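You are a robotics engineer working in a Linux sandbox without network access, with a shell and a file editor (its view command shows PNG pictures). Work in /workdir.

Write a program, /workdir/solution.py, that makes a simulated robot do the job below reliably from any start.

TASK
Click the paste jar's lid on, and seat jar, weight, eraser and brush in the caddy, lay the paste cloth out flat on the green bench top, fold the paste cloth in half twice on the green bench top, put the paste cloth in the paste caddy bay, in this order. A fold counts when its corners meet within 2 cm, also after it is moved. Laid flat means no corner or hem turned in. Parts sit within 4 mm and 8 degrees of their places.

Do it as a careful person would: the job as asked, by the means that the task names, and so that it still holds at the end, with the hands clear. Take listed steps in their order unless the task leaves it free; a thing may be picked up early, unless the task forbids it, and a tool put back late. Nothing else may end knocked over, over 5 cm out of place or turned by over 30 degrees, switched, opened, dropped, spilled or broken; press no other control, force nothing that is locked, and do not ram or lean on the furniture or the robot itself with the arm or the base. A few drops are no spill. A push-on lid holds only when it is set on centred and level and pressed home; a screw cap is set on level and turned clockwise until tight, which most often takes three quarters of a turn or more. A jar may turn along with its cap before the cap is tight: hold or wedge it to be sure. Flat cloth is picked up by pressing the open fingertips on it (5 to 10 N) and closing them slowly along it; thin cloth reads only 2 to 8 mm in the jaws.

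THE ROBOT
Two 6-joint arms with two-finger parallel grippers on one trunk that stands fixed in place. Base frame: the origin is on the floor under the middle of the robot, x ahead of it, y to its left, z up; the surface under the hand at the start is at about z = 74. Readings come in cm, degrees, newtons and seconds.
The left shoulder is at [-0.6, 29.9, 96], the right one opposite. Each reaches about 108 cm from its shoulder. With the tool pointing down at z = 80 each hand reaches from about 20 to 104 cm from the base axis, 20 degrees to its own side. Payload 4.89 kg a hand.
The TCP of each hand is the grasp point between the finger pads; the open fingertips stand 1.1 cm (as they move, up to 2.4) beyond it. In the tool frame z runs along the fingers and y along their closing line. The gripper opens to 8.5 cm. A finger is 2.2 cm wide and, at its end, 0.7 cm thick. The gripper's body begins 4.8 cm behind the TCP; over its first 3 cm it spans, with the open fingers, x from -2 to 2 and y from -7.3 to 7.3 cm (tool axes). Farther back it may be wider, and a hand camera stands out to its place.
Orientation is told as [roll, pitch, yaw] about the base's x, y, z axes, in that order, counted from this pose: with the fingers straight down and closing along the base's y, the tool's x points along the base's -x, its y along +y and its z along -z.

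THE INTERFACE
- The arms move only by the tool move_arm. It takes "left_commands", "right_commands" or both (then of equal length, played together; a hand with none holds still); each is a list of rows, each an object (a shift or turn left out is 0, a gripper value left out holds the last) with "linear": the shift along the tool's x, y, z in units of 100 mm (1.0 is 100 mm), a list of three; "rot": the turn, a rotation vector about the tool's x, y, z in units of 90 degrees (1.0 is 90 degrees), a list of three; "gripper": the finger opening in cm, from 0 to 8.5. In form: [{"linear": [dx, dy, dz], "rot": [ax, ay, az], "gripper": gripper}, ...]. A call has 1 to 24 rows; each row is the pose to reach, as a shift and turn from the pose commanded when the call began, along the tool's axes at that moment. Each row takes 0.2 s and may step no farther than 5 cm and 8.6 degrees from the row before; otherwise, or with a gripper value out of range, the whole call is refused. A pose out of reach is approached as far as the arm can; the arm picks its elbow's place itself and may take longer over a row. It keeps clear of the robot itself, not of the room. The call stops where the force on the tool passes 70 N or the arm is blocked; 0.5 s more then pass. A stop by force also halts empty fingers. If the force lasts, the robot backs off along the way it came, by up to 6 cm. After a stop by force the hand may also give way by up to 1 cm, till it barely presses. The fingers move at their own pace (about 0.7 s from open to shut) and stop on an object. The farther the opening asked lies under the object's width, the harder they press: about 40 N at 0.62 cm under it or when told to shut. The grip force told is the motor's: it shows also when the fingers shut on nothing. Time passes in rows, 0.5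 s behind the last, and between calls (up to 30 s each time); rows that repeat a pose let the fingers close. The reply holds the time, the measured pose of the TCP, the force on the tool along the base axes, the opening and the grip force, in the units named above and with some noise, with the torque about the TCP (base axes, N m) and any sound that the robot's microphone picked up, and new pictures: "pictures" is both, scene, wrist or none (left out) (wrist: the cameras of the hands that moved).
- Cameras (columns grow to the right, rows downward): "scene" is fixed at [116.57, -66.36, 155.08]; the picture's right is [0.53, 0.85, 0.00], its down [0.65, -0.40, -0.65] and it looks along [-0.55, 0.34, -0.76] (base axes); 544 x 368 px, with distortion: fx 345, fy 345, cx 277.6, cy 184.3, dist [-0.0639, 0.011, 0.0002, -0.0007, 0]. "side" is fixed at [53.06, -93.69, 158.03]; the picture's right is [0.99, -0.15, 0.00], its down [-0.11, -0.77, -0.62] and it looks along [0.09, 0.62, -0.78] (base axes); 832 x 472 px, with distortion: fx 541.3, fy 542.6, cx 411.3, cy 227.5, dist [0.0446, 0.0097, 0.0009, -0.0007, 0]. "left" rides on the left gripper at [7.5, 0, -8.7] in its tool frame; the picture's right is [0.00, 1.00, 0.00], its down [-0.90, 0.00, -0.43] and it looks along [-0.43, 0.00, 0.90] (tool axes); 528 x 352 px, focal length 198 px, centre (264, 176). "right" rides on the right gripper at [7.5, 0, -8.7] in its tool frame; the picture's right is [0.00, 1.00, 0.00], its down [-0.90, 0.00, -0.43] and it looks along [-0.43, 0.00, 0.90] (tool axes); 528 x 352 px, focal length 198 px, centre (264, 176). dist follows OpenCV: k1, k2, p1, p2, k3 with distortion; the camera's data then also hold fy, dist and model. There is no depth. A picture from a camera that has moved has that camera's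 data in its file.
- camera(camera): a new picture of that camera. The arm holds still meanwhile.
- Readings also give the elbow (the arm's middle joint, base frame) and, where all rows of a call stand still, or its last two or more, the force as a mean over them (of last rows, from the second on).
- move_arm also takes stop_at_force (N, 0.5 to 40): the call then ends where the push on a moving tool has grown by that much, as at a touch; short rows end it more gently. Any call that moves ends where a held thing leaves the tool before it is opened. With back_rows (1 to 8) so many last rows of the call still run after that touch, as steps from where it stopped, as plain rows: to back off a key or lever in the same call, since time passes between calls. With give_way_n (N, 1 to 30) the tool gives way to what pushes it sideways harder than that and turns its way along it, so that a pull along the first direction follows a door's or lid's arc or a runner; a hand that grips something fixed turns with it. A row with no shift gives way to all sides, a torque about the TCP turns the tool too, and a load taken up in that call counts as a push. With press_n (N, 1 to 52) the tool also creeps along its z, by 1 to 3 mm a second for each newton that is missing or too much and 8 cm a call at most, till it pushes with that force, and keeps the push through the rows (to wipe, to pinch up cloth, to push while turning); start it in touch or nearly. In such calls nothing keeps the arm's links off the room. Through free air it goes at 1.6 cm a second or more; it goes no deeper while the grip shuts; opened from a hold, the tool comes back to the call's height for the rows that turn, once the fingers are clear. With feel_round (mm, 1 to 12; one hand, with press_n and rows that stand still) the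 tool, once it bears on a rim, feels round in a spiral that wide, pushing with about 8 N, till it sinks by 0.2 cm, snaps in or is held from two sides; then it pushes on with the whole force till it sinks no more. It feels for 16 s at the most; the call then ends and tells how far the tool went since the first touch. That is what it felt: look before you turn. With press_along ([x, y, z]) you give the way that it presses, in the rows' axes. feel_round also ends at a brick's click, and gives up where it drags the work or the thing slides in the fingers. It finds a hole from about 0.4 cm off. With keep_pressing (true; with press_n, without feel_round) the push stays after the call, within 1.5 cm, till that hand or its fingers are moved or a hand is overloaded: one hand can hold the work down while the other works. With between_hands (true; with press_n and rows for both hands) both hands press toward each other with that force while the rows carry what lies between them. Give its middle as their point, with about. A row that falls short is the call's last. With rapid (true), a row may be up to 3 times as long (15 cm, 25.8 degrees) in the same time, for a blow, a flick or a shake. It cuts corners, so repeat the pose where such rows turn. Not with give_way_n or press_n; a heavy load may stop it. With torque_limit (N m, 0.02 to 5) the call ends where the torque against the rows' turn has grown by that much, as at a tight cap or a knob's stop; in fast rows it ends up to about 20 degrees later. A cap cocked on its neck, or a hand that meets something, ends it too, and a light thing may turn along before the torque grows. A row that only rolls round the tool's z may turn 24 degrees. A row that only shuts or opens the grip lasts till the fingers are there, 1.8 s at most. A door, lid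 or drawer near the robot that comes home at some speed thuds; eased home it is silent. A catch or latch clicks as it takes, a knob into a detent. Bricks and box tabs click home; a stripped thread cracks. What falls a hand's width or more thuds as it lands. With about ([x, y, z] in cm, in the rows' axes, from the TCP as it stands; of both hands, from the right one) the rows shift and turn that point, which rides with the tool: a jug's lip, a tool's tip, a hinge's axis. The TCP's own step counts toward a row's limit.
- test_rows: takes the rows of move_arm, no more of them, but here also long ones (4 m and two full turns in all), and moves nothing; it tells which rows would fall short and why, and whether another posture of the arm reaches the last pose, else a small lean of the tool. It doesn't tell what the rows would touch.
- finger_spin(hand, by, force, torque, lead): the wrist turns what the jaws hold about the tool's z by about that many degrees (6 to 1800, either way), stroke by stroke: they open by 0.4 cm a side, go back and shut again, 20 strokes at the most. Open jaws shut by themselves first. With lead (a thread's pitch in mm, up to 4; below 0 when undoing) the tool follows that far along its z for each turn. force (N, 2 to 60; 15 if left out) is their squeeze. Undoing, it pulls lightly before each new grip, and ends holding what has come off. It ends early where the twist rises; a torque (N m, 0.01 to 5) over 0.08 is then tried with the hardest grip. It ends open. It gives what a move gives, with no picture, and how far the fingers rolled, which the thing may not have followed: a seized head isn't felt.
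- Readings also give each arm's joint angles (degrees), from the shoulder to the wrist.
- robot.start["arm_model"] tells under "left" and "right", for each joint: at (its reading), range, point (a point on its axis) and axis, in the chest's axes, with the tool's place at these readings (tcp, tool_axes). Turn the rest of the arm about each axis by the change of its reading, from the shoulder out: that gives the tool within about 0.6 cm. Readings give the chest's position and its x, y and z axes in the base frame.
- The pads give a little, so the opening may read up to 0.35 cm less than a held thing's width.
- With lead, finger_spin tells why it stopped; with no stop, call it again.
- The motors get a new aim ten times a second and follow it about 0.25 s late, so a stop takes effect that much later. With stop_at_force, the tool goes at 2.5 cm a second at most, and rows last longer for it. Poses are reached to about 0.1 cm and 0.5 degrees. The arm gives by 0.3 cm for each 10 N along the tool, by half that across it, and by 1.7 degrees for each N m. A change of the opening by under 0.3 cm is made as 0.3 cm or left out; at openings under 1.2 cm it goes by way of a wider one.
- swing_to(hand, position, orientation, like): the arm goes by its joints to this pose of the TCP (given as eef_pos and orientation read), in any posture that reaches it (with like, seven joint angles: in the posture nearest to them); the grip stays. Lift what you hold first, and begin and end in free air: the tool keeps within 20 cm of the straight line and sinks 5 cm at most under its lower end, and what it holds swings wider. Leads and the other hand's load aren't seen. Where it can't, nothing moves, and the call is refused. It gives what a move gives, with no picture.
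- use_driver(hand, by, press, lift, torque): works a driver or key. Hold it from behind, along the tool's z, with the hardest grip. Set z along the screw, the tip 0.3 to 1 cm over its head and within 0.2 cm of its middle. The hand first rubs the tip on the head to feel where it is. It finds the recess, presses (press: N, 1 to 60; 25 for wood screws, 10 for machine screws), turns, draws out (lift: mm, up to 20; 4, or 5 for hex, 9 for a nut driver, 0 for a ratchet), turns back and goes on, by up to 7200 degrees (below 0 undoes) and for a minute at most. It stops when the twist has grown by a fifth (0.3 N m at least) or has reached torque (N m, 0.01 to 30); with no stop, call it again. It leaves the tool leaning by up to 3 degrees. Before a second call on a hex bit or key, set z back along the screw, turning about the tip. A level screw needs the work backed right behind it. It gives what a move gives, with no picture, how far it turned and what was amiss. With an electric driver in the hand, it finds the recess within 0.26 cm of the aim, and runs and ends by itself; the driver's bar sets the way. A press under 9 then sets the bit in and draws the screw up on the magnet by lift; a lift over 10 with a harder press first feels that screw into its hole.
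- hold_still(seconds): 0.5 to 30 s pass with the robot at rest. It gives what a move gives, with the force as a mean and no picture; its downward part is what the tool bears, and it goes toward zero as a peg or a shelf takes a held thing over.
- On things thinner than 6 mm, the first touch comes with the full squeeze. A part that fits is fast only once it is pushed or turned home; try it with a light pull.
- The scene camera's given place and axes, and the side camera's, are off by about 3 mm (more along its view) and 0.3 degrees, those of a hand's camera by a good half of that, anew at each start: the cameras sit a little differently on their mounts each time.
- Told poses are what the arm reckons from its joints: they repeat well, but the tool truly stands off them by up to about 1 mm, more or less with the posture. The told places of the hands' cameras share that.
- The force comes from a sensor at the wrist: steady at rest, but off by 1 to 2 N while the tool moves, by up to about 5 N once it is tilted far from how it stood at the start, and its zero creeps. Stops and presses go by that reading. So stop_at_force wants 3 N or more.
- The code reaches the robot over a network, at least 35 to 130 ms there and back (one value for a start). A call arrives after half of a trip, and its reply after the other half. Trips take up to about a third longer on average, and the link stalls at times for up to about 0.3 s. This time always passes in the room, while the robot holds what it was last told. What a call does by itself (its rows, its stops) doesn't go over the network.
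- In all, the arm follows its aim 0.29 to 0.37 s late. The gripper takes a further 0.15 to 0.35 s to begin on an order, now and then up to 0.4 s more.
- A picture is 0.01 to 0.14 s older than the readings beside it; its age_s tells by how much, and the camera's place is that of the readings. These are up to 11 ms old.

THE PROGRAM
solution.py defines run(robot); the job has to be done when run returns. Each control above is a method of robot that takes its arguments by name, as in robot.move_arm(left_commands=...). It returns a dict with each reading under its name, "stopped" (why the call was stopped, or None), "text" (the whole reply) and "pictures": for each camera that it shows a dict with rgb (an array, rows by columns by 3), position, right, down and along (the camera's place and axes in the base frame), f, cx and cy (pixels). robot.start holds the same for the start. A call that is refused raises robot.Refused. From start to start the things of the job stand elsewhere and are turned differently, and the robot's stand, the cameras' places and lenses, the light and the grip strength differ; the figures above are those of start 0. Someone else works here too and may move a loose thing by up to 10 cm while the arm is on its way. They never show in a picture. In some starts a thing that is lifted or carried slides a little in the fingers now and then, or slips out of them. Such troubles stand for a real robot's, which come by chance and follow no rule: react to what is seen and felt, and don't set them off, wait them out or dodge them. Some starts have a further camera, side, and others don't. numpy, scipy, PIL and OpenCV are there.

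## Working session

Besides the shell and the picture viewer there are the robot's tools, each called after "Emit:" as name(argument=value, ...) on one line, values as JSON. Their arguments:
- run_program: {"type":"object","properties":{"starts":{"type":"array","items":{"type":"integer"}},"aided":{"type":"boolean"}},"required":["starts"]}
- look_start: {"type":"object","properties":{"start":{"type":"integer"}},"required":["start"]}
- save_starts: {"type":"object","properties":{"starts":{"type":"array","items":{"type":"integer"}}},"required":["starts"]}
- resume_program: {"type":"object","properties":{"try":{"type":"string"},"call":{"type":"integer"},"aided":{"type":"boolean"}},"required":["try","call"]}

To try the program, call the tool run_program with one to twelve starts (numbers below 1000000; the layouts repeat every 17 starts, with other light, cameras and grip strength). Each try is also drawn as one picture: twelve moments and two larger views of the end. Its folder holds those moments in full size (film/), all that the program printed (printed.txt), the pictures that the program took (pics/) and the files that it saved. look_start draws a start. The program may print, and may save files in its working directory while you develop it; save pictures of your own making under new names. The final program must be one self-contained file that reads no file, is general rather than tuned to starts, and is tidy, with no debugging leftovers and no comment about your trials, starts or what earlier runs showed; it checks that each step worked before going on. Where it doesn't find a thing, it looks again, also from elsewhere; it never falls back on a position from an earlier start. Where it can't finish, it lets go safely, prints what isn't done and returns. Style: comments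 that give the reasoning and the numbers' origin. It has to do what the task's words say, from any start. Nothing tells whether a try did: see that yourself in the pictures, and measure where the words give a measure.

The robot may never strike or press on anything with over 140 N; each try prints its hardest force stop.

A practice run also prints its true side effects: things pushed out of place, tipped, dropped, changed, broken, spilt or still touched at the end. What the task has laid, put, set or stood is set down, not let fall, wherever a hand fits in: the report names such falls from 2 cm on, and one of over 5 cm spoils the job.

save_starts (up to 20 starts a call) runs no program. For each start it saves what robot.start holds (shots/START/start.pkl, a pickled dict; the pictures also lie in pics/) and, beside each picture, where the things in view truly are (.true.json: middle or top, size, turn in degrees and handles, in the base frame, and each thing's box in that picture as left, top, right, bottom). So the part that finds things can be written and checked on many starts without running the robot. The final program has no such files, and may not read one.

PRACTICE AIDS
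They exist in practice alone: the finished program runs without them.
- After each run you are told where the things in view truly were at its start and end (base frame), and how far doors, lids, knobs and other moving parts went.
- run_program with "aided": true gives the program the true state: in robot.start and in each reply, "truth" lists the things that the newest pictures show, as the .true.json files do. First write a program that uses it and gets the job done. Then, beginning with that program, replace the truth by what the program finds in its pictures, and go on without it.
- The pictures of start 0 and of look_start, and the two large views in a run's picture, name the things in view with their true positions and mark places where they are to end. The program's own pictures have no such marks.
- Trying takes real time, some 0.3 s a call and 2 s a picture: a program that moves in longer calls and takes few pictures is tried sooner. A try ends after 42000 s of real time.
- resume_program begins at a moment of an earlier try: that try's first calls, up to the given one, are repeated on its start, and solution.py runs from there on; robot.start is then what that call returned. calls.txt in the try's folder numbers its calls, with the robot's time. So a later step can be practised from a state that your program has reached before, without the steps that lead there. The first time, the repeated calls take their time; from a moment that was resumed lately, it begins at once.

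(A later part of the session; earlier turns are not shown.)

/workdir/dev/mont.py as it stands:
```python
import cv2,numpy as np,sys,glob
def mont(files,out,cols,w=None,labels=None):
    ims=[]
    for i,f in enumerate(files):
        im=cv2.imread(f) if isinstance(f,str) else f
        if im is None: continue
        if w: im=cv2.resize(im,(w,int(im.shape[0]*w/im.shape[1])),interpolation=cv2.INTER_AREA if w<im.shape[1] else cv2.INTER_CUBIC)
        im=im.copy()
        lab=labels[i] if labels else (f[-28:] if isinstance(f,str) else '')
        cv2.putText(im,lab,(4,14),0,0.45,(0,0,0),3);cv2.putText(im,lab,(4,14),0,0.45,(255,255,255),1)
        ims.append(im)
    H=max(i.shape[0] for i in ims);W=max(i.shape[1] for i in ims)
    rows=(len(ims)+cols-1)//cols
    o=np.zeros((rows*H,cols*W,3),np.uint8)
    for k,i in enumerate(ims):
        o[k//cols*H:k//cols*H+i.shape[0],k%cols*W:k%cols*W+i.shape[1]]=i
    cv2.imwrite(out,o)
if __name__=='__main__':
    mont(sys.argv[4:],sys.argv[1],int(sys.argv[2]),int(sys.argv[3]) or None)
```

View /workdir/dev/m1.png

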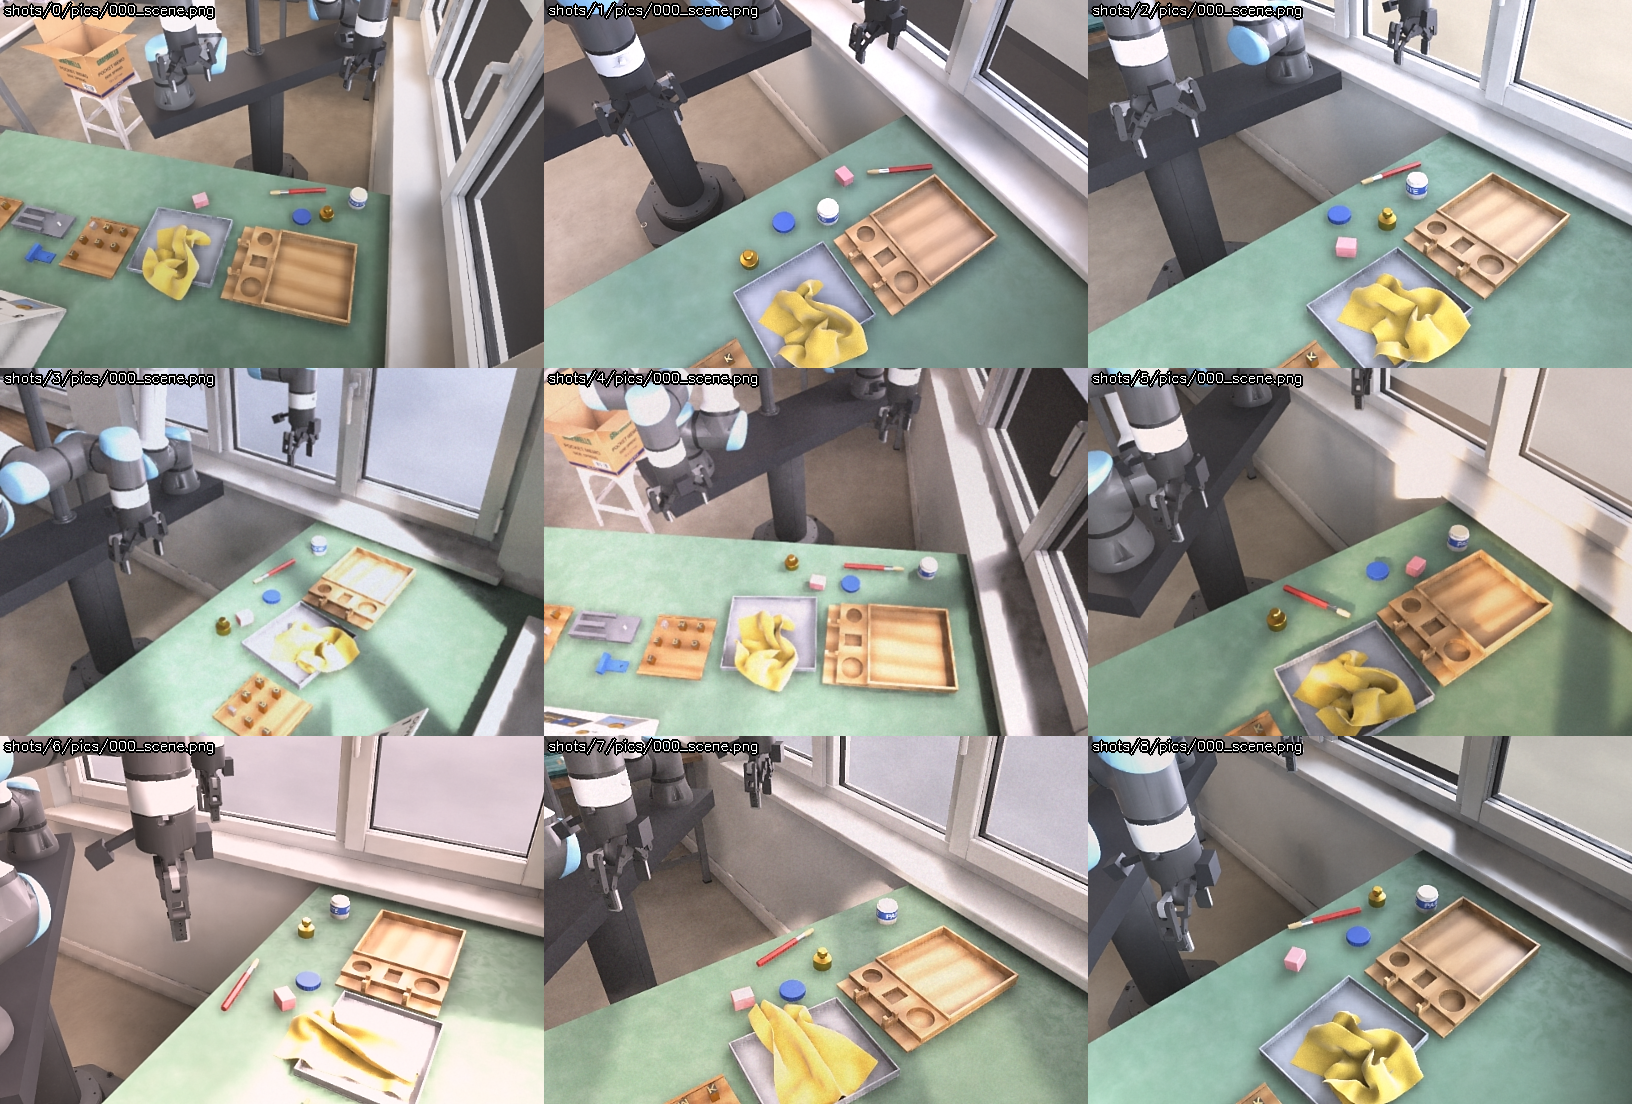

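View /workdir/dev/m2.png

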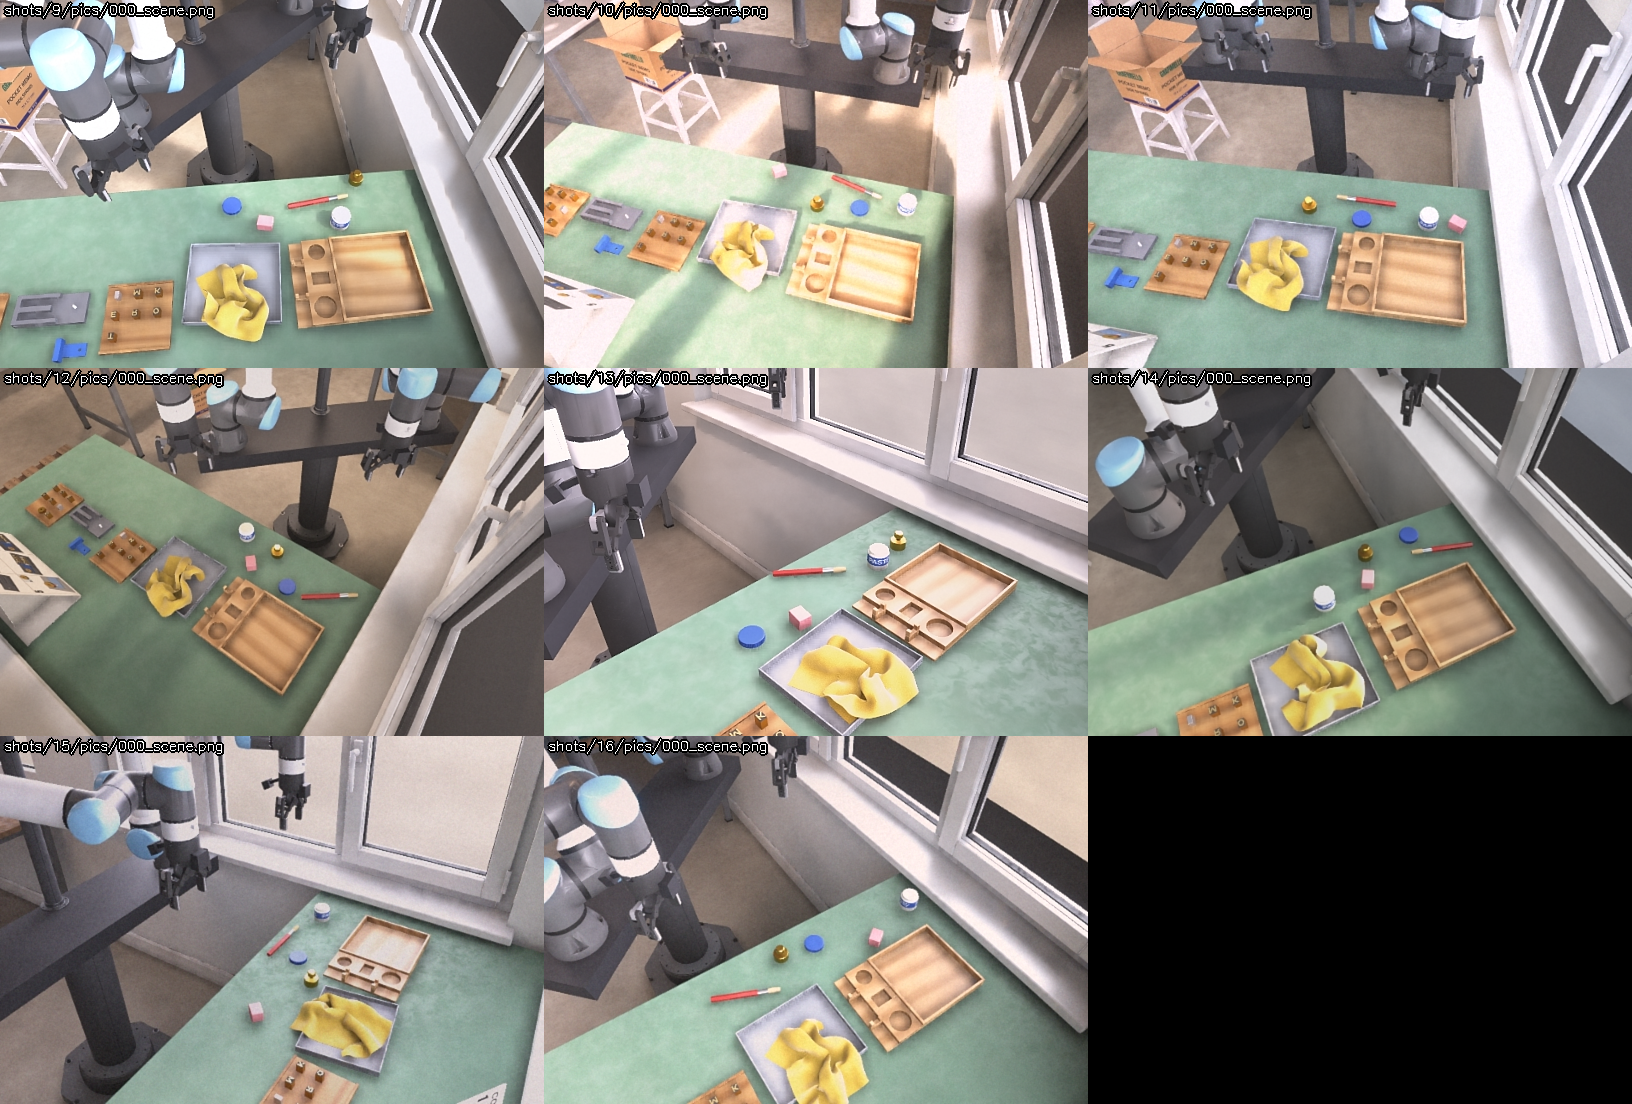

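```bash
cd /workdir; python3 - <<'E'
import json,glob,pickle,numpy as np
seen={}
for s in range(17):
    T={}
    for f in glob.glob(f'shots/{s}/pics/*.true.json'):
        for t in json.load(open(f))['things']: T[t['name']]=t
    for n,t in T.items():
        if n not in seen: seen[n]=1; print(s,t)
for s in range(17):
    T={}
    for f in glob.glob(f'shots/{s}/pics/*.true.json'):
        for t in json.load(open(f))['things']: T[t['name']]=t
    b=T['paste caddy bay']; a=np.radians(b['yaw']+90); R=np.array([[np.cos(a),-np.sin(a)],[np.sin(a),np.cos(a)]])
    tb=lambda p:np.round(R.T@(np.array(p[:2])-b['top'][:2]),1)
    print(s,b['yaw'],'robot',tb([0,0]),'corners',[list(tb(c))+[c[2]] for c in T['paste cloth']['own_corners']].__repr__().replace('np.float64',''),T['paste cloth']['top_z'])
    print('     ',{n:(tuple(float(v) for v in tb(T[n]['centre'])),T[n]['yaw']-b['yaw']-90) for n in('paste jar','brass weight','eraser','paste brush','jar lid','drip tray','paste caddy','type board','type chase') if n in T})
E
python3 dev/mont.py dev/m1.png 2 0 shots/{1,2,8,9,12,16}/pics/000_side.png
```

```text
0 {'name': 'paste jar', 'centre': [76.4, -13.6, 76.4], 'size': [5.0, 5.0, 4.8], 'yaw': 132.0, 'tilt': 0, 'foot_top_z': [74.0, 78.8], 'box': [192, 213, 217, 246]}
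0 {'name': 'brass weight', 'centre': [75.6, -24.3, 76.1], 'size': [4.0, 4.0, 4.3], 'yaw': -46.0, 'tilt': 0, 'foot_top_z': [74.0, 78.3], 'box': [140, 212, 164, 236]}
0 {'name': 'eraser', 'centre': [51.8, -52.8, 75.4], 'size': [4.0, 3.0, 2.8], 'yaw': -99.0, 'tilt': 0, 'foot_top_z': [74.0, 76.8]}
0 {'name': 'paste brush', 'centre': [63.8, -26.1, 74.6], 'size': [1.5, 17.0, 1.3], 'yaw': 152.0, 'tilt': 0, 'foot_top_z': [74.0, 75.3], 'box': [80, 148, 175, 193]}
0 {'name': 'jar lid', 'centre': [72.1, -30.5, 74.6], 'size': [5.2, 5.2, 1.2], 'yaw': 140.0, 'tilt': 0, 'foot_top_z': [74.0, 75.2], 'box': [105, 195, 135, 219]}
0 {'name': 'paste cloth', 'centre': [65.7, -66.0, 75.9], 'corners': [[54.5, -67.3, 74.5], [67.4, -74.9, 75.6], [76.8, -70.0, 75.4], [65.2, -55.9, 74.5]], 'top_z': 79.1, 'own_corners': [[66.5, -56.8, 74.5], [54.5, -67.3, 74.5], [59.5, -71.2, 76.0], [73.5, -69.7, 74.1]], 'lies_open': 0.38}
0 {'name': 'green bench top', 'top': [59.4, -79.2, 74.0], 'size': [142.0, 78.0], 'yaw': -135.0}
0 {'name': 'paste caddy bay', 'top': [88.5, -38.8, 74.8], 'size': [19.6, 20.0], 'yaw': -135.0}
0 {'name': 'second right window handle', 'centre': [89.4, -0.5, 117.7], 'handles': [[88.9, -1.0, 113.8]], 'moves': 'turns', 'axis': [-0.71, -0.71, 0.0], 'pivot': [91.8, 1.9, 121.8], 'now': 0.0, 'shut_open': [0.0, 90.0]}
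0 {'name': 'drip tray', 'centre': [62.7, -63.1, 74.9], 'size': [22.6, 20.0, 1.8], 'yaw': -133.0, 'tilt': 0, 'foot_top_z': [74.0, 75.8], 'box': [0, 158, 15, 200]}
0 {'name': 'letter k block', 'centre': [51.3, -75.6, 76.0], 'size': [1.3, 1.7, 2.3], 'yaw': -135.0, 'tilt': 0, 'foot_top_z': [74.8, 77.1]}
1 {'name': 'paste caddy', 'centre': [90.0, 35.0, 75.7], 'size': [31.0, 21.2, 3.4], 'yaw': -90.0, 'tilt': 0, 'foot_top_z': [74.0, 77.4], 'box': [129, 243, 272, 313]}
2 {'name': 'letter m block', 'centre': [89.7, -17.0, 76.0], 'size': [1.6, 1.7, 2.3], 'yaw': -90.0, 'tilt': 0, 'foot_top_z': [74.8, 77.1], 'box': [0, 275, 6, 285]}
2 {'name': 'type spacer', 'centre': [89.7, -21.8, 75.8], 'size': [0.9, 1.7, 2.0], 'yaw': -90.0, 'tilt': 0, 'foot_top_z': [74.8, 76.8]}
3 {'name': 'letter r block', 'centre': [94.5, -17.0, 76.0], 'size': [1.3, 1.7, 2.3], 'yaw': -90.0, 'tilt': 0, 'foot_top_z': [74.8, 77.1], 'box': [53, 228, 68, 238]}
3 {'name': 'letter o block', 'centre': [94.5, -12.2, 76.0], 'size': [1.4, 1.7, 2.3], 'yaw': -90.0, 'tilt': 0, 'foot_top_z': [74.8, 77.1], 'box': [71, 228, 86, 238]}
3 {'name': 'letter e block', 'centre': [94.5, -21.8, 76.0], 'size': [1.2, 1.7, 2.3], 'yaw': -90.0, 'tilt': 0, 'foot_top_z': [74.8, 77.1], 'box': [35, 228, 50, 238]}
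4 {'name': 'type board', 'centre': [58.3, -75.3, 74.6], 'size': [15.6, 16.0, 1.2], 'yaw': -135.0, 'tilt': 0, 'foot_top_z': [74.0, 75.2]}
6 {'name': 'letter t block', 'centre': [58.3, -82.1, 76.0], 'size': [1.2, 1.7, 2.3], 'yaw': -135.0, 'tilt': 0, 'foot_top_z': [74.8, 77.1]}
13 {'name': 'type chase', 'centre': [41.8, -87.6, 75.5], 'size': [16.6, 7.2, 3.0], 'yaw': -135.0, 'tilt': 0, 'foot_top_z': [74.0, 77.0]}
0 -135.0 robot [-90.  -35.1] corners [[(-2.8), (-28.3), 74.5], [(-3.9), (-44.2), 74.5], [(2.4), (-43.4), 76.0], [(11.2), (-32.5), 74.1]] 79.1
      {'paste jar': ((-26.4, 9.3), 177.0), 'brass weight': ((-19.4, 1.1), -1.0), 'eraser': ((-16.1, -35.9), -54.0), 'paste brush': ((-26.4, -8.5), 197.0), 'jar lid': ((-17.5, -5.7), 185.0), 'drip tray': ((-1.1, -35.4), -88.0)}
1 -90.0 robot [-90.  -40.1] corners [[(-2.9), (-28.5), 74.5], [(-4.0), (-44.0), 74.5], [(4.3), (-44.9), 76.6], [(11.4), (-31.5), 74.1]] 79.0
      {'paste jar': ((-16.7, -17.9), -110.0), 'brass weight': ((-16.8, -38.9), 59.0), 'eraser': ((-23.4, -8.3), 1.0), 'paste brush': ((-17.5, 5.2), 152.0), 'jar lid': ((-21.0, -27.5), -31.0), 'paste caddy': ((0.0, -5.1), -90.0)}
2 -90.0 robot [-90.  -40.1] corners [[(-2.1), (-29.4), 74.5], [(-4.4), (-43.9), 74.5], [(6.3), (-44.9), 76.4], [(11.0), (-30.9), 75.8]] 79.0
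      {'paste jar': ((-19.6, -6.9), 74.0), 'brass weight': ((-16.4, -19.7), -116.0), 'eraser': ((-16.2, -31.5), -140.0), 'paste brush': ((-28.7, -6.2), 166.0), 'jar lid': ((-25.5, -25.8), -54.0)}
3 -90.0 robot [-90.  -40.1] corners [[(-2.4), (-29.0), 74.5], [(-4.1), (-43.9), 74.5], [(2.6), (-42.7), 76.9], [(10.4), (-31.3), 74.4]] 79.1
      {'paste jar': ((-20.6, 3.5), 100.0), 'brass weight': ((-20.1, -43.2), 171.0), 'eraser': ((-18.0, -37.0), 69.0), 'paste brush': ((-25.0, -14.5), 170.0), 'jar lid': ((-18.2, -24.8), 179.0), 'paste caddy': ((0.0, -5.1), -90.0)}
4 -135.0 robot [-89.9 -45.1] corners [[(-2.2), (-29.2), 74.5], [(-4.3), (-43.9), 74.5], [(2.7), (-43.0), 76.9], [(10.3), (-32.1), 74.1]] 79.1
      {'paste jar': ((-23.7, 6.4), -110.0), 'brass weight': ((-23.0, -32.2), 181.0), 'eraser': ((-17.0, -24.2), 82.0), 'paste brush': ((-24.0, -8.6), 0.0), 'jar lid': ((-17.8, -15.0), 209.0), 'drip tray': ((-1.3, -34.4), -86.0), 'type board': ((4.5, -57.1), -90.0)}
5 -135.0 robot [-90.  -35.1] corners [[(-2.6), (-28.4), 74.5], [(-3.8), (-44.3), 74.5], [(2.5), (-43.1), 76.5], [(10.5), (-31.3), 75.8]] 79.0
      {'paste jar': ((-17.0, 8.9), 18.0), 'brass weight': ((-20.4, -39.0), -73.0), 'eraser': ((-16.1, -5.3), 109.0), 'paste brush': ((-20.9, -29.3), -64.0), 'jar lid': ((-20.7, -12.9), 66.0), 'drip tray': ((0.7, -34.2), -94.0), 'type board': ((4.5, -57.1), -90.0)}
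6 -135.0 robot [-89.9 -45.1] corners [[(-6.2), (-35.3), 74.5], [(-12.9), (-43.3), 74.1], [(10.9), (-42.3), 74.5], [(7.8), (-25.9), 74.6]] 79.1
      {'paste jar': ((-20.6, 6.9), 222.0), 'brass weight': ((-24.3, -5.6), 218.0), 'eraser': ((-17.3, -30.4), 143.0), 'paste brush': ((-27.8, -29.6), 8.0), 'jar lid': ((-15.8, -22.3), -52.0), 'drip tray': ((2.3, -34.2), -90.0), 'type board': ((4.5, -57.1), -90.0)}
7 -135.0 robot [-90.  -50.1] corners [[(-6.4), (-35.9), 75.4], [(-12.2), (-38.0), 77.8], [(10.6), (-45.0), 74.5], [(9.1), (-29.4), 74.5]] 78.8
      {'paste jar': ((-22.8, 3.6), 21.0), 'brass weight': ((-17.6, -19.2), -94.0), 'eraser': ((-17.1, -38.5), -102.0), 'paste brush': ((-27.0, -22.5), 13.0), 'jar lid': ((-14.2, -28.9), -48.0), 'drip tray': ((2.3, -35.3), -94.0), 'type board': ((4.5, -57.1), -90.0)}
8 -135.0 robot [-89.9 -45.1] corners [[(-2.0), (-29.1), 74.5], [(-3.9), (-43.9), 74.5], [(3.7), (-42.7), 76.8], [(11.0), (-32.0), 74.5]] 79.1
      {'paste jar': ((-15.7, 3.7), 8.0), 'brass weight': ((-24.5, -3.9), 219.0), 'eraser': ((-21.9, -29.4), -62.0), 'paste brush': ((-28.1, -16.8), 158.0), 'jar lid': ((-18.7, -15.0), 52.0), 'drip tray': ((-0.2, -34.6), -85.0), 'type board': ((4.5, -57.1), -90.0)}
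9 -135.0 robot [-90.  -40.1] corners [[(-2.3), (-29.1), 74.5], [(-3.7), (-44.0), 74.5], [(0.8), (-41.4), 78.3], [(9.3), (-31.3), 74.1]] 79.1
      {'paste jar': ((-16.0, -6.2), -55.0), 'brass weight': ((-29.2, 1.1), -35.0), 'eraser': ((-17.1, -25.9), -104.0), 'paste brush': ((-23.1, -10.8), 7.0), 'jar lid': ((-23.8, -34.5), 40.0), 'drip tray': ((-1.8, -34.7), -94.0), 'type board': ((4.5, -57.1), -90.0)}
10 -90.0 robot [-90.  -50.1] corners [[(-3.2), (-28.7), 74.5], [(-4.6), (-44.0), 74.5], [(2.4), (-43.0), 76.4], [(10.4), (-29.9), 74.1]] 79.2
      {'paste jar': ((-23.1, 5.4), 16.0), 'brass weight': ((-17.2, -20.1), -96.0), 'eraser': ((-27.0, -35.3), -52.0), 'paste brush': ((-27.2, -10.3), -15.0), 'jar lid': ((-19.7, -7.9), -100.0)}
11 -90.0 robot [-95.  -45.1] corners [[(-2.2), (-28.4), 74.5], [(-3.8), (-44.1), 74.5], [(2.6), (-43.4), 77.3], [(9.6), (-31.1), 74.1]] 78.8
      {'paste jar': ((-16.9, 1.4), 8.0), 'brass weight': ((-17.6, -31.5), -84.0), 'eraser': ((-17.0, 9.2), 62.0), 'paste brush': ((-22.4, -16.1), 178.0), 'jar lid': ((-15.8, -16.5), -168.0)}
12 -135.0 robot [-90.  -35.1] corners [[(-2.6), (-29.1), 74.5], [(-4.0), (-44.1), 74.5], [(2.3), (-43.1), 76.0], [(9.5), (-31.7), 75.5]] 79.1
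      {'paste jar': ((-25.0, -27.9), 19.0), 'brass weight': ((-24.7, -15.3), 80.0), 'eraser': ((-16.4, -19.8), 224.0), 'paste brush': ((-20.8, 6.4), 37.0), 'jar lid': ((-16.2, -5.9), 199.0), 'drip tray': ((-0.6, -36.1), -88.0), 'type board': ((4.5, -57.1), -90.0)}
13 -135.0 robot [-89.9 -45.1] corners [[(-1.8), (-29.3), 74.5], [(-3.9), (-43.9), 74.5], [(3.3), (-42.8), 76.8], [(11.2), (-31.1), 74.5]] 79.1
      {'paste jar': ((-17.0, -4.9), 140.0), 'brass weight': ((-18.7, 4.6), 196.0), 'eraser': ((-14.5, -31.6), 172.0), 'paste brush': ((-25.6, -19.1), -37.0), 'jar lid': ((-17.7, -41.4), 86.0), 'type board': ((4.5, -57.1), -90.0), 'type chase': ((1.6, -77.5), -90.0)}
14 -135.0 robot [-90.  -35.1] corners [[(-4.2), (-33.7), 74.5], [(-5.2), (-44.3), 74.5], [(4.0), (-44.5), 74.5], [(9.3), (-30.0), 74.5]] 79.2
      {'paste jar': ((-15.7, -27.2), 38.0), 'brass weight': ((-24.7, -12.2), 63.0), 'eraser': ((-16.9, -14.9), -28.0), 'paste brush': ((-18.2, 7.7), 165.0), 'jar lid': ((-25.9, 1.6), 84.0)}
15 -90.0 robot [-90.  -40.1] corners [[(-5.5), (-30.3), 74.8], [(-9.1), (-42.0), 74.1], [(6.3), (-44.5), 75.3], [(10.3), (-32.2), 74.5]] 79.3
      {'paste jar': ((-23.7, 4.7), -174.0), 'brass weight': ((-12.0, -24.9), -62.0), 'eraser': ((-18.3, -42.9), 136.0), 'paste brush': ((-28.1, -12.5), -2.0), 'jar lid': ((-20.1, -17.7), 123.0)}
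16 -135.0 robot [-89.9 -45.1] corners [[(-1.9), (-29.3), 74.5], [(-3.8), (-44.0), 74.5], [(13.5), (-42.4), 77.0], [(10.8), (-31.2), 74.1]] 79.0
      {'paste jar': ((-20.2, 12.6), -110.0), 'brass weight': ((-24.9, -27.6), -64.0), 'eraser': ((-15.4, -3.5), -55.0), 'paste brush': ((-19.8, -40.4), -23.0), 'jar lid': ((-23.5, -18.1), -57.0), 'drip tray': ((-2.1, -35.6), -88.0), 'type board': ((4.5, -57.1), -90.0)}
```

View /workdir/dev/m1.png

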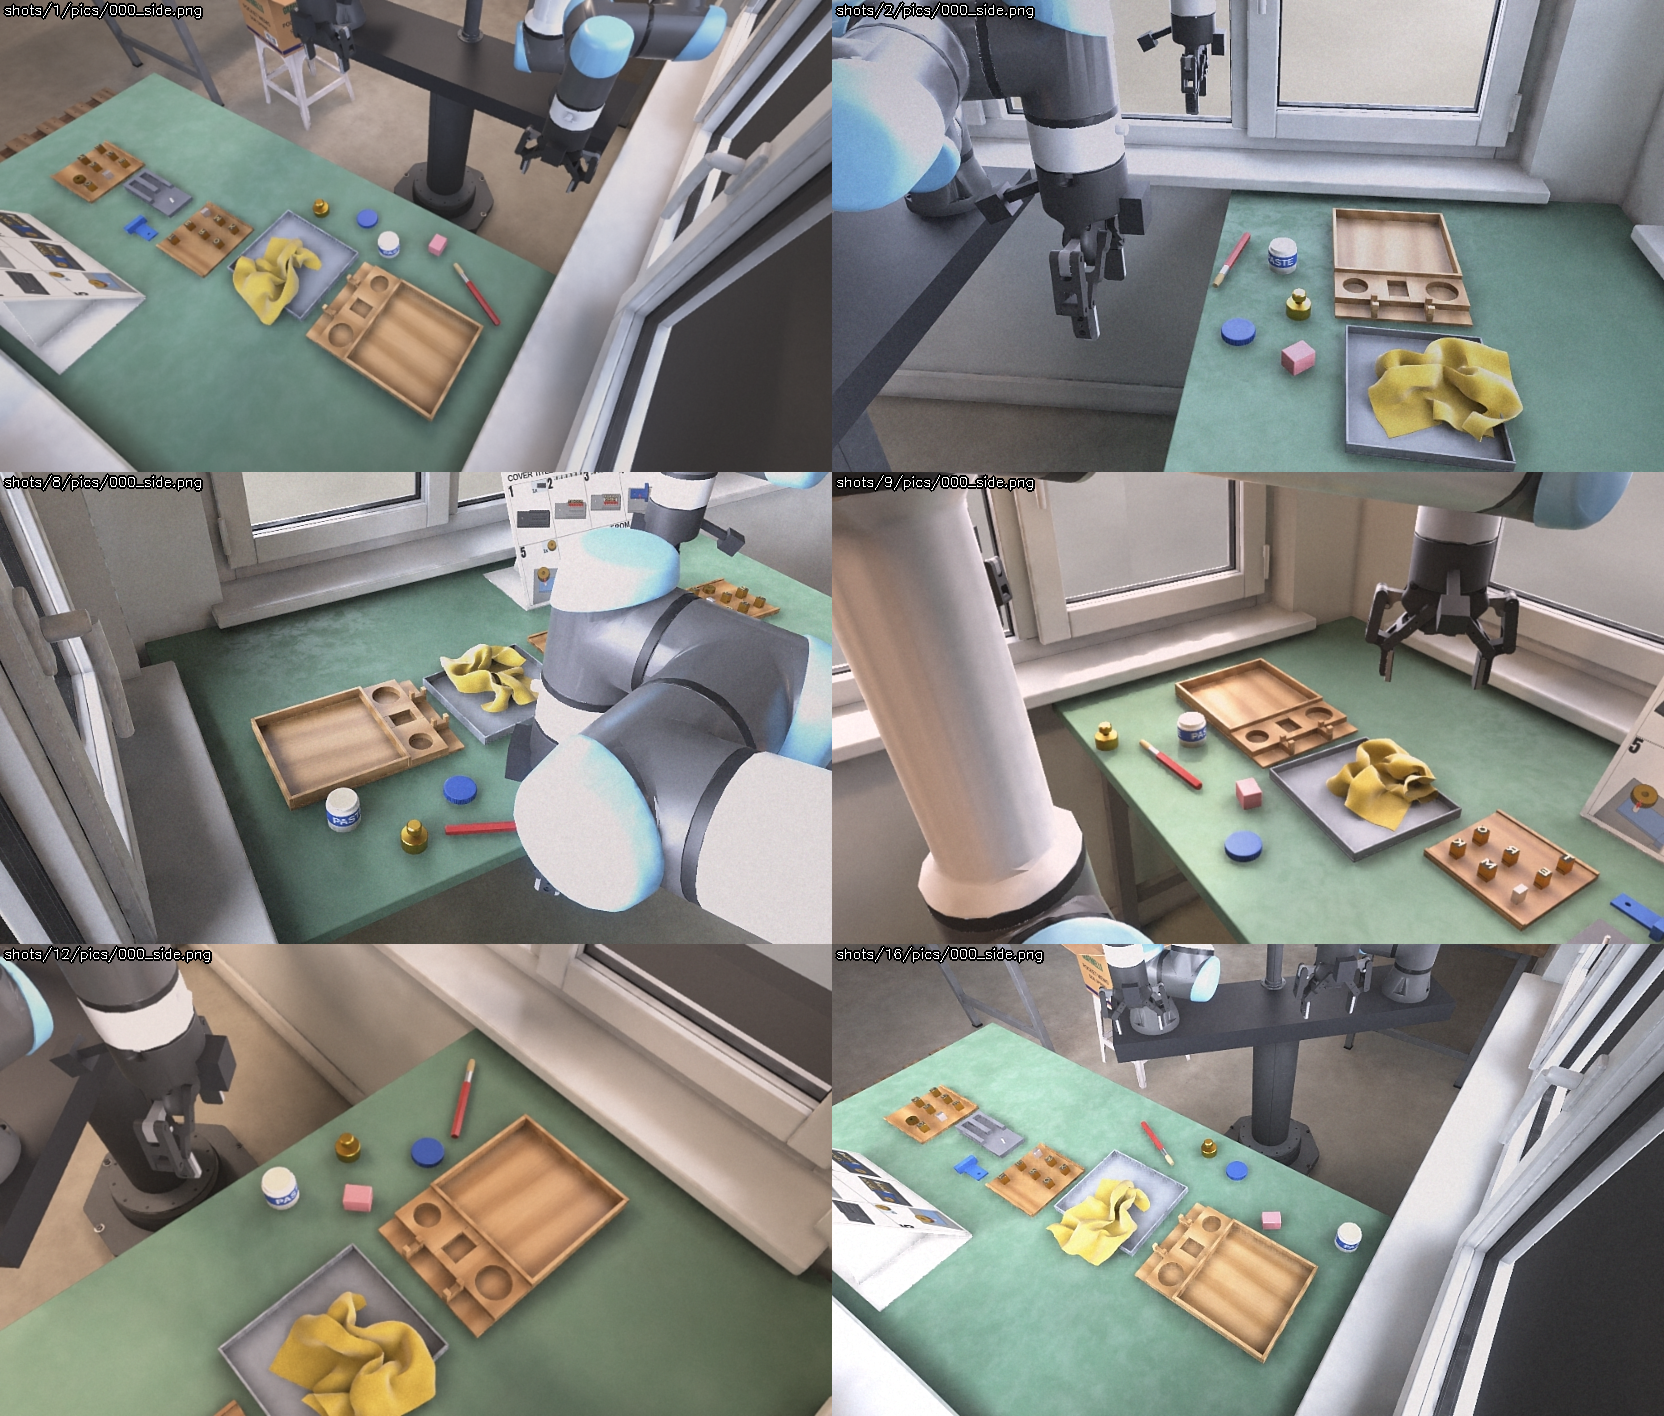

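```bash
cd /workdir; cat > dev/u.py <<'E'
import json,glob,pickle,numpy as np,cv2
def truth(s):
    T={}
    for f in glob.glob(f'/workdir/shots/{s}/pics/*.true.json'):
        for t in json.load(open(f))['things']: T[t['name']]=t
    return T
def start(s): return pickle.load(open(f'/workdir/shots/{s}/start.pkl','rb'))
def loadpic(path):
    p=json.load(open(path[:-4]+'.json')); p={k:(np.array(v) if isinstance(v,list) else v) for k,v in p.items()}
    p['rgb']=cv2.imread(path)[:,:,::-1].copy(); return p
def project(p,X):
    d=np.asarray(X,float)-p['position']; z=d@p['along']; z=np.where(z>1e-3,z,1e-3); x=d@p['right']/z; y=d@p['down']/z
    if 'dist' in p:
        k1,k2,p1,p2,k3=p['dist']; r=np.minimum(x*x+y*y,4); g=1+k1*r+k2*r*r+k3*r**3
        x,y=x*g+2*p1*x*y+p2*(r+2*x*x),y*g+p1*(r+2*y*y)+2*p2*x*y
    return np.stack([p['f']*x+p['cx'],p.get('fy',p['f'])*y+p['cy']],-1)
def bayframe(T):
    b=T['paste caddy bay']; a=np.radians(b['yaw']+90); R=np.array([[np.cos(a),-np.sin(a)],[np.sin(a),np.cos(a)]])
    return np.array(b['top'][:2]),R
def topview(p,o,R,xr,yr,z,res,grid=10):
    xs=np.arange(xr[1],xr[0],-1/res); ys=np.arange(yr[1],yr[0],-1/res)
    X,Y=np.meshgrid(xs,ys,indexing='ij'); P=np.stack([X,Y],-1)@R.T+o
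    uv=project(p,np.concatenate([P,np.full(X.shape+(1,),z)],-1)).astype(np.float32)
    im=cv2.remap(p['rgb'][:,:,::-1].copy(),uv[...,0]-.5,uv[...,1]-.5,cv2.INTER_CUBIC)
    if grid:
        for x in np.arange(np.ceil(xr[0]/grid)*grid,xr[1],grid):
            r=int(round((xr[1]-x)*res)); cv2.putText(im,'%g'%x,(0,r),0,.4,(0,0,255),1)
            for y in np.arange(np.ceil(yr[0]/grid)*grid,yr[1],grid):
                c=int(round((yr[1]-y)*res)); cv2.drawMarker(im,(c,r),(0,0,255),cv2.MARKER_CROSS,5)
        for y in np.arange(np.ceil(yr[0]/grid)*grid,yr[1],grid):
            c=int(round((yr[1]-y)*res)); cv2.putText(im,'%g'%y,(c,12),0,.4,(0,0,255),1)
    return im
E
cd dev; python3 - <<'E'
from u import *
from mont import mont
ims=[]
for s,c in((1,'side'),(16,'side')):
    o,R=bayframe(truth(s)); ims.append(topview(start(s)['pictures'][c],o,R,(-40,55),(-130,40),74,7))
mont(ims,'m1.png',1)
E
```

```text
(no output)
```

View /workdir/dev/m1.png

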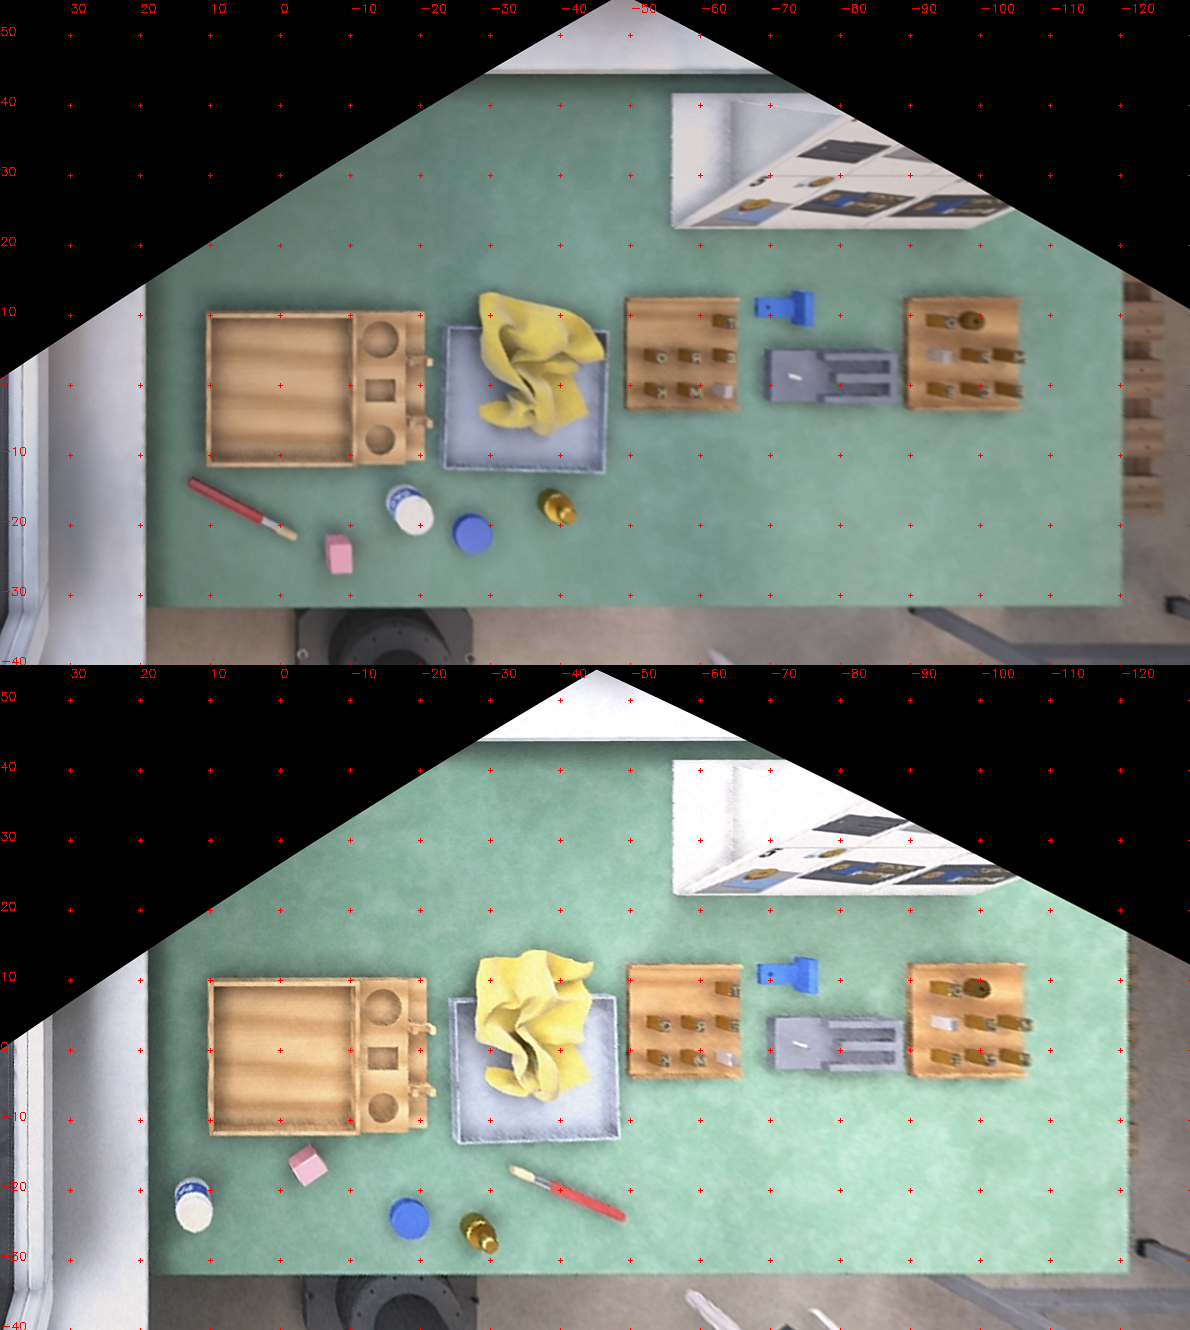

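```bash
cd /workdir; cat > dev/base.py <<'E'
import numpy as np, cv2, time, pickle
from scipy.spatial.transform import Rotation as Rot
R0=np.diag([-1.,1.,-1.])
def rz(a): return Rot.from_euler('z',a,degrees=True).as_matrix()
def ry(a): return Rot.from_euler('y',a,degrees=True).as_matrix()
def rx(a): return Rot.from_euler('x',a,degrees=True).as_matrix()
def tool(yaw,tilt=0,toward=None):
    R=rz(yaw)@R0
    if tilt:
        t=yaw if toward is None else toward
        R=rz(t)@ry(-tilt)@rz(-t)@R
    return R
class Bot:
    def __init__(s,robot):
        s.r=robot; s.last=robot.start; s.truth={}; s.note(robot.start)
    def note(s,o):
        s.last={**s.last,**o}
        for t in o.get('truth') or []: s.truth[t['name']]=t
        return o
    def pose(s,h):
        return np.array(s.last[h+'_eef_pos'],float),Rot.from_euler('xyz',s.last[h+'_orientation'],degrees=True).as_matrix()@R0
    def path(s,h,pts,step,turn):
        p0,Ra=s.pose(h); out=[]
        for p,R in pts:
            p=p0 if p is None else np.array(p,float); R=Ra if R is None else R
            rv=Rot.from_matrix(Ra.T@R).as_rotvec()
            n=max(1,int(np.ceil(max(np.linalg.norm(p-p0)/step,np.degrees(np.linalg.norm(rv))/turn))))
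            out+=[(p0+(p-p0)*k/n,Ra@Rot.from_rotvec(rv*k/n).as_matrix()) for k in range(1,n+1)]
            p0,Ra=p,R
        return out
    def rows(s,h,poses,grip=None):
        p0,Ra=s.pose(h); rows=[]
        for p,R in poses:
            row={'linear':(Ra.T@(p-p0)/10).tolist(),'rot':(Rot.from_matrix(Ra.T@R).as_rotvec()/(np.pi/2)).tolist()}
            if grip is not None: row['gripper']=grip
            rows.append(row)
        return rows
    def go(s,h,p=None,R=None,step=4.,turn=7.,grip=None,via=(),**kw):
        poses=s.path(h,list(via)+[(p,R)],step,turn)
        while poses:
            o=s.note(s.r.move_arm(**{h+'_commands':s.rows(h,poses[:24],grip)},**kw)); poses=poses[24:]
            if o['stopped']: print('stopped',o['stopped']); break
        return o
    def both(s,pl,pr,Rl=None,Rr=None,step=3.,turn=7.,**kw):
        n=max(len(s.path('left',[(pl,Rl)],step,turn)),len(s.path('right',[(pr,Rr)],step,turn)))
        P={}
        for h,p,R in(('left',pl,Rl),('right',pr,Rr)):
            p0,Ra=s.pose(h); p=p0 if p is None else np.array(p,float); R=Ra if R is None else R
            rv=Rot.from_matrix(Ra.T@R).as_rotvec()
            P[h]=[(p0+(p-p0)*k/n,Ra@Rot.from_rotvec(rv*k/n).as_matrix()) for k in range(1,n+1)]
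        for i in range(0,n,24):
            o=s.note(s.r.move_arm(left_commands=s.rows('left',P['left'][i:i+24]),right_commands=s.rows('right',P['right'][i:i+24]),**kw))
            if o['stopped']: print('stopped',o['stopped']); break
        return o
    def grip(s,h,w,n=1,**kw):
        ws=w if isinstance(w,(list,np.ndarray)) else [w]*n
        return s.note(s.r.move_arm(**{h+'_commands':[{'gripper':float(x)} for x in ws]},**kw))
    def cam(s,c):
        return s.note(s.r.camera(camera=c))['pictures'][c]
    def st(s,h,tag=''):
        l=s.last; print(tag,'t',l['time'],h,l[h+'_eef_pos'],l[h+'_orientation'],'F',l[h+'_contact_force'],'w',l[h+'_grip_width'],l[h+'_gripper_force'],flush=True)
E
cat > dev/e1.py <<'E'
def run(robot):
    b=Bot(robot); T=b.truth
    t0=time.time()
    bay=T['paste caddy bay']; a=bay['yaw']+90; o=np.array(bay['top'][:2]+[0]); B=lambda x,y,z:o+rz(a)@[x,y,z]
    h='right'
    for x,y,z,yaw in((-4,-14,92,0),(0,-14,86,0),(0,-10,86,60),(-4,-18,86,120),(0,-35,92,0)):
        r=b.go(h,B(x,y,z),tool(a+yaw)); b.cam(h); b.st(h)
    print(r['text'])
    print(r.keys())
    c=np.array(T['paste cloth']['own_corners']); p=c[1]; m=np.array(T['paste cloth']['centre'])
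    p=p+rz(a)@[0.7,1.5,0]
    b.go(h,[p[0],p[1],80],tool(a+20),grip=3); b.cam(h)
    r=b.go(h,[p[0],p[1],74],None,step=1,stop_at_force=5); b.st(h,'touch'); print(r['text']); b.cam(h)
    r=b.grip(h,list(np.linspace(3,0,8))+[0,0],press_n=6); b.st(h,'shut'); print(r['text']); b.cam(h)
    b.go(h,[p[0],p[1],85],None,step=2); b.st(h); b.cam(h); b.cam('scene'); print(T['paste cloth'])
    r=b.go(h,[p[0],p[1],122],None,step=2); b.st(h); b.cam(h); b.cam('scene'); print(T['paste cloth'])
    b.go(h,B(-17,-55,122),None,step=2); b.st(h); b.cam(h); b.cam('scene'); b.cam('side'); print(T['paste cloth'])
    print(time.time()-t0)
E
cat dev/base.py dev/e1.py > solution.py
```

```text
(no output)
```

Emit:
run_program(starts=[0], aided=true)

```text
start 0: the program ran to its end; ended at 35 s after 26 calls; force stops 0; side effects: none; picture: runs/002_start0/film.png
truly, at the start (base frame, cm): paste jar middle [76.4, -13.6, 76.4], turned 132.0 degrees; brass weight middle [75.6, -24.3, 76.1], turned -46.0 degrees; eraser middle [51.8, -52.8, 75.4], turned -99.0 degrees; paste brush middle [63.8, -26.1, 74.6], turned 152.0 degrees; jar lid middle [72.1, -30.5, 74.6], turned 140.0 degrees; paste cloth middle [65.7, -66.0, 75.9], its own corners [[66.5, -56.8, 74.5], [54.5, -67.3, 74.5], [59.5, -71.2, 76.0], [73.5, -69.7, 74.1]], 38% lying open; green bench top top [59.4, -79.2, 74.0], turned -135.0 degrees; paste caddy bay top [88.5, -38.8, 74.8], turned -135.0 degrees; second right window handle middle [89.4, -0.5, 117.7], turned to 0.0 degrees (shut 0.0, open 90.0); drip tray middle [62.7, -63.1, 74.9], turned -133.0 degrees; letter k block middle [51.3, -75.6, 76.0], turned -135.0 degrees
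truly, at the end (base frame, cm): paste jar middle [76.4, -13.6, 76.4], turned 132.0 degrees; brass weight middle [75.6, -24.3, 76.1], turned -46.0 degrees; eraser middle [51.8, -52.8, 75.4], turned -99.0 degrees; paste brush middle [63.8, -26.1, 74.6], turned 152.0 degrees; jar lid middle [72.1, -30.5, 74.6], turned 140.0 degrees; paste cloth middle [65.4, -66.1, 75.9], its own corners [[65.4, -55.9, 74.5], [53.7, -68.3, 74.5], [59.4, -71.7, 76.3], [73.5, -69.6, 74.1]], 41% lying open; green bench top top [59.4, -79.2, 74.0], turned -135.0 degrees; paste caddy bay top [88.5, -38.8, 74.8], turned -135.0 degrees; second right window handle middle [89.4, -0.5, 117.7], turned to 0.0 degrees (shut 0.0, open 90.0)
truly, parts that move: second right window handle turns from 0 (shut) to 90 (open) degrees: 0 at the start, 0 to 0 on the way, 0 at the end
s allow a turn about the tool's z of: [190.0, -160.0]
chest position: [0.01, -0.0, 95.99]
chest axes: [[1.0, 0.0, 0.0], [0.0, 1.0, 0.0], [0.0, 0.0, 1.0]]
stopped in row 5 (right hand): the force on the tool changed by as much as was asked; the commanded pose now lies on the row's line, as far along as the tool got
shut t 25.6 right [56.09, -66.7, 76.92] [-0.3, 0.0, -24.9] F [-0.6, 0.5, 6.8] w 0.0 5.0
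time: 25.6
left_eef_pos: [56.08, -0.78, 100.21]
left_orientation: [-0.1, -0.1, 0.0]
left_contact_force: [0.1, -0.3, 0.3]
left_mean force: [-0.06, -0.42, 0.18]
left_torque: [0.03, 0.04, -0.01]
left_grip_width: 8.51
left_gripper_force: 0.0
left_joint angles: [28.8, 23.2, 0.0, 82.6, 105.9, 90.0, 28.7]
left_elbow: [20.29, 33.32, 135.13]
right_eef_pos: [56.09, -66.7, 76.92]
right_orientation: [-0.3, 0.0, -24.9]
right_contact_force: [-0.6, 0.5, 6.8]
right_mean force: [-0.19, 0.62, 5.95]
right_torque: [-0.05, 0.01, -0.01]
right_grip_width: 0.0
right_gripper_force: 5.0
right_joint angles: [-40.0, 30.0, 0.0, 114.1, 144.1, 90.3, -15.1]
right_elbow: [22.69, -55.1, 132.8]
right joints allow a turn about the tool's z of: [190.0, -160.0]
chest position: [-0.0, 0.02, 95.99]
chest axes: [[1.0, 0.0, 0.0002], [0.0, 1.0, -0.0002], [-0.0002, 0.0002, 1.0]]
stopped stopped in row 3 (right hand): the held thing left the tool; the commanded pose is now the measured one
 t 26.8 right [56.02, -66.75, 81.09] [-0.3, 0.1, -24.9] F [0.3, 0.4, -0.2] w 0.0 5.3
{'name': 'paste cloth', 'centre': [65.4, -66.1, 75.9], 'corners': [[53.7, -68.3, 74.5], [66.0, -74.9, 75.9], [76.9, -70.0, 75.4], [63.9, -55.3, 74.5]], 'top_z': 79.0, 'own_corners': [[65.4, -55.9, 74.5], [53.7, -68.3, 74.5], [59.4, -71.7, 76.3], [73.5, -69.6, 74.1]], 'lies_open': 0.41}
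 t 31.8 right [56.0, -66.75, 122.03] [-0.3, 0.1, -24.9] F [0.0, 0.6, -0.4] w 0.0 5.3
{'name': 'paste cloth', 'centre': [65.4, -66.1, 75.9], 'corners': [[53.7, -68.3, 74.5], [66.0, -74.9, 75.9], [76.9, -70.0, 75.4], [63.9, -55.3, 74.5]], 'top_z': 79.0, 'own_corners': [[65.4, -55.9, 74.5], [53.7, -68.3, 74.5], [59.4, -71.7, 76.3], [73.5, -69.6, 74.1]], 'lies_open': 0.41}
 t 34.6 right [37.59, -65.65, 121.97] [-0.3, 0.0, -24.9] F [-0.1, 0.6, -0.2] w 0.0 5.4
{'name': 'paste cloth', 'centre': [65.4, -66.1, 75.9], 'corners': [[53.7, -68.3, 74.5], [66.0, -74.9, 75.9], [76.9, -70.0, 75.4], [63.9, -55.3, 74.5]], 'top_z': 79.0, 'own_corners': [[65.4, -55.9, 74.5], [53.7, -68.3, 74.5], [59.4, -71.7, 76.3], [73.5, -69.6, 74.1]], 'lies_open': 0.41}
152.9590003490448
```

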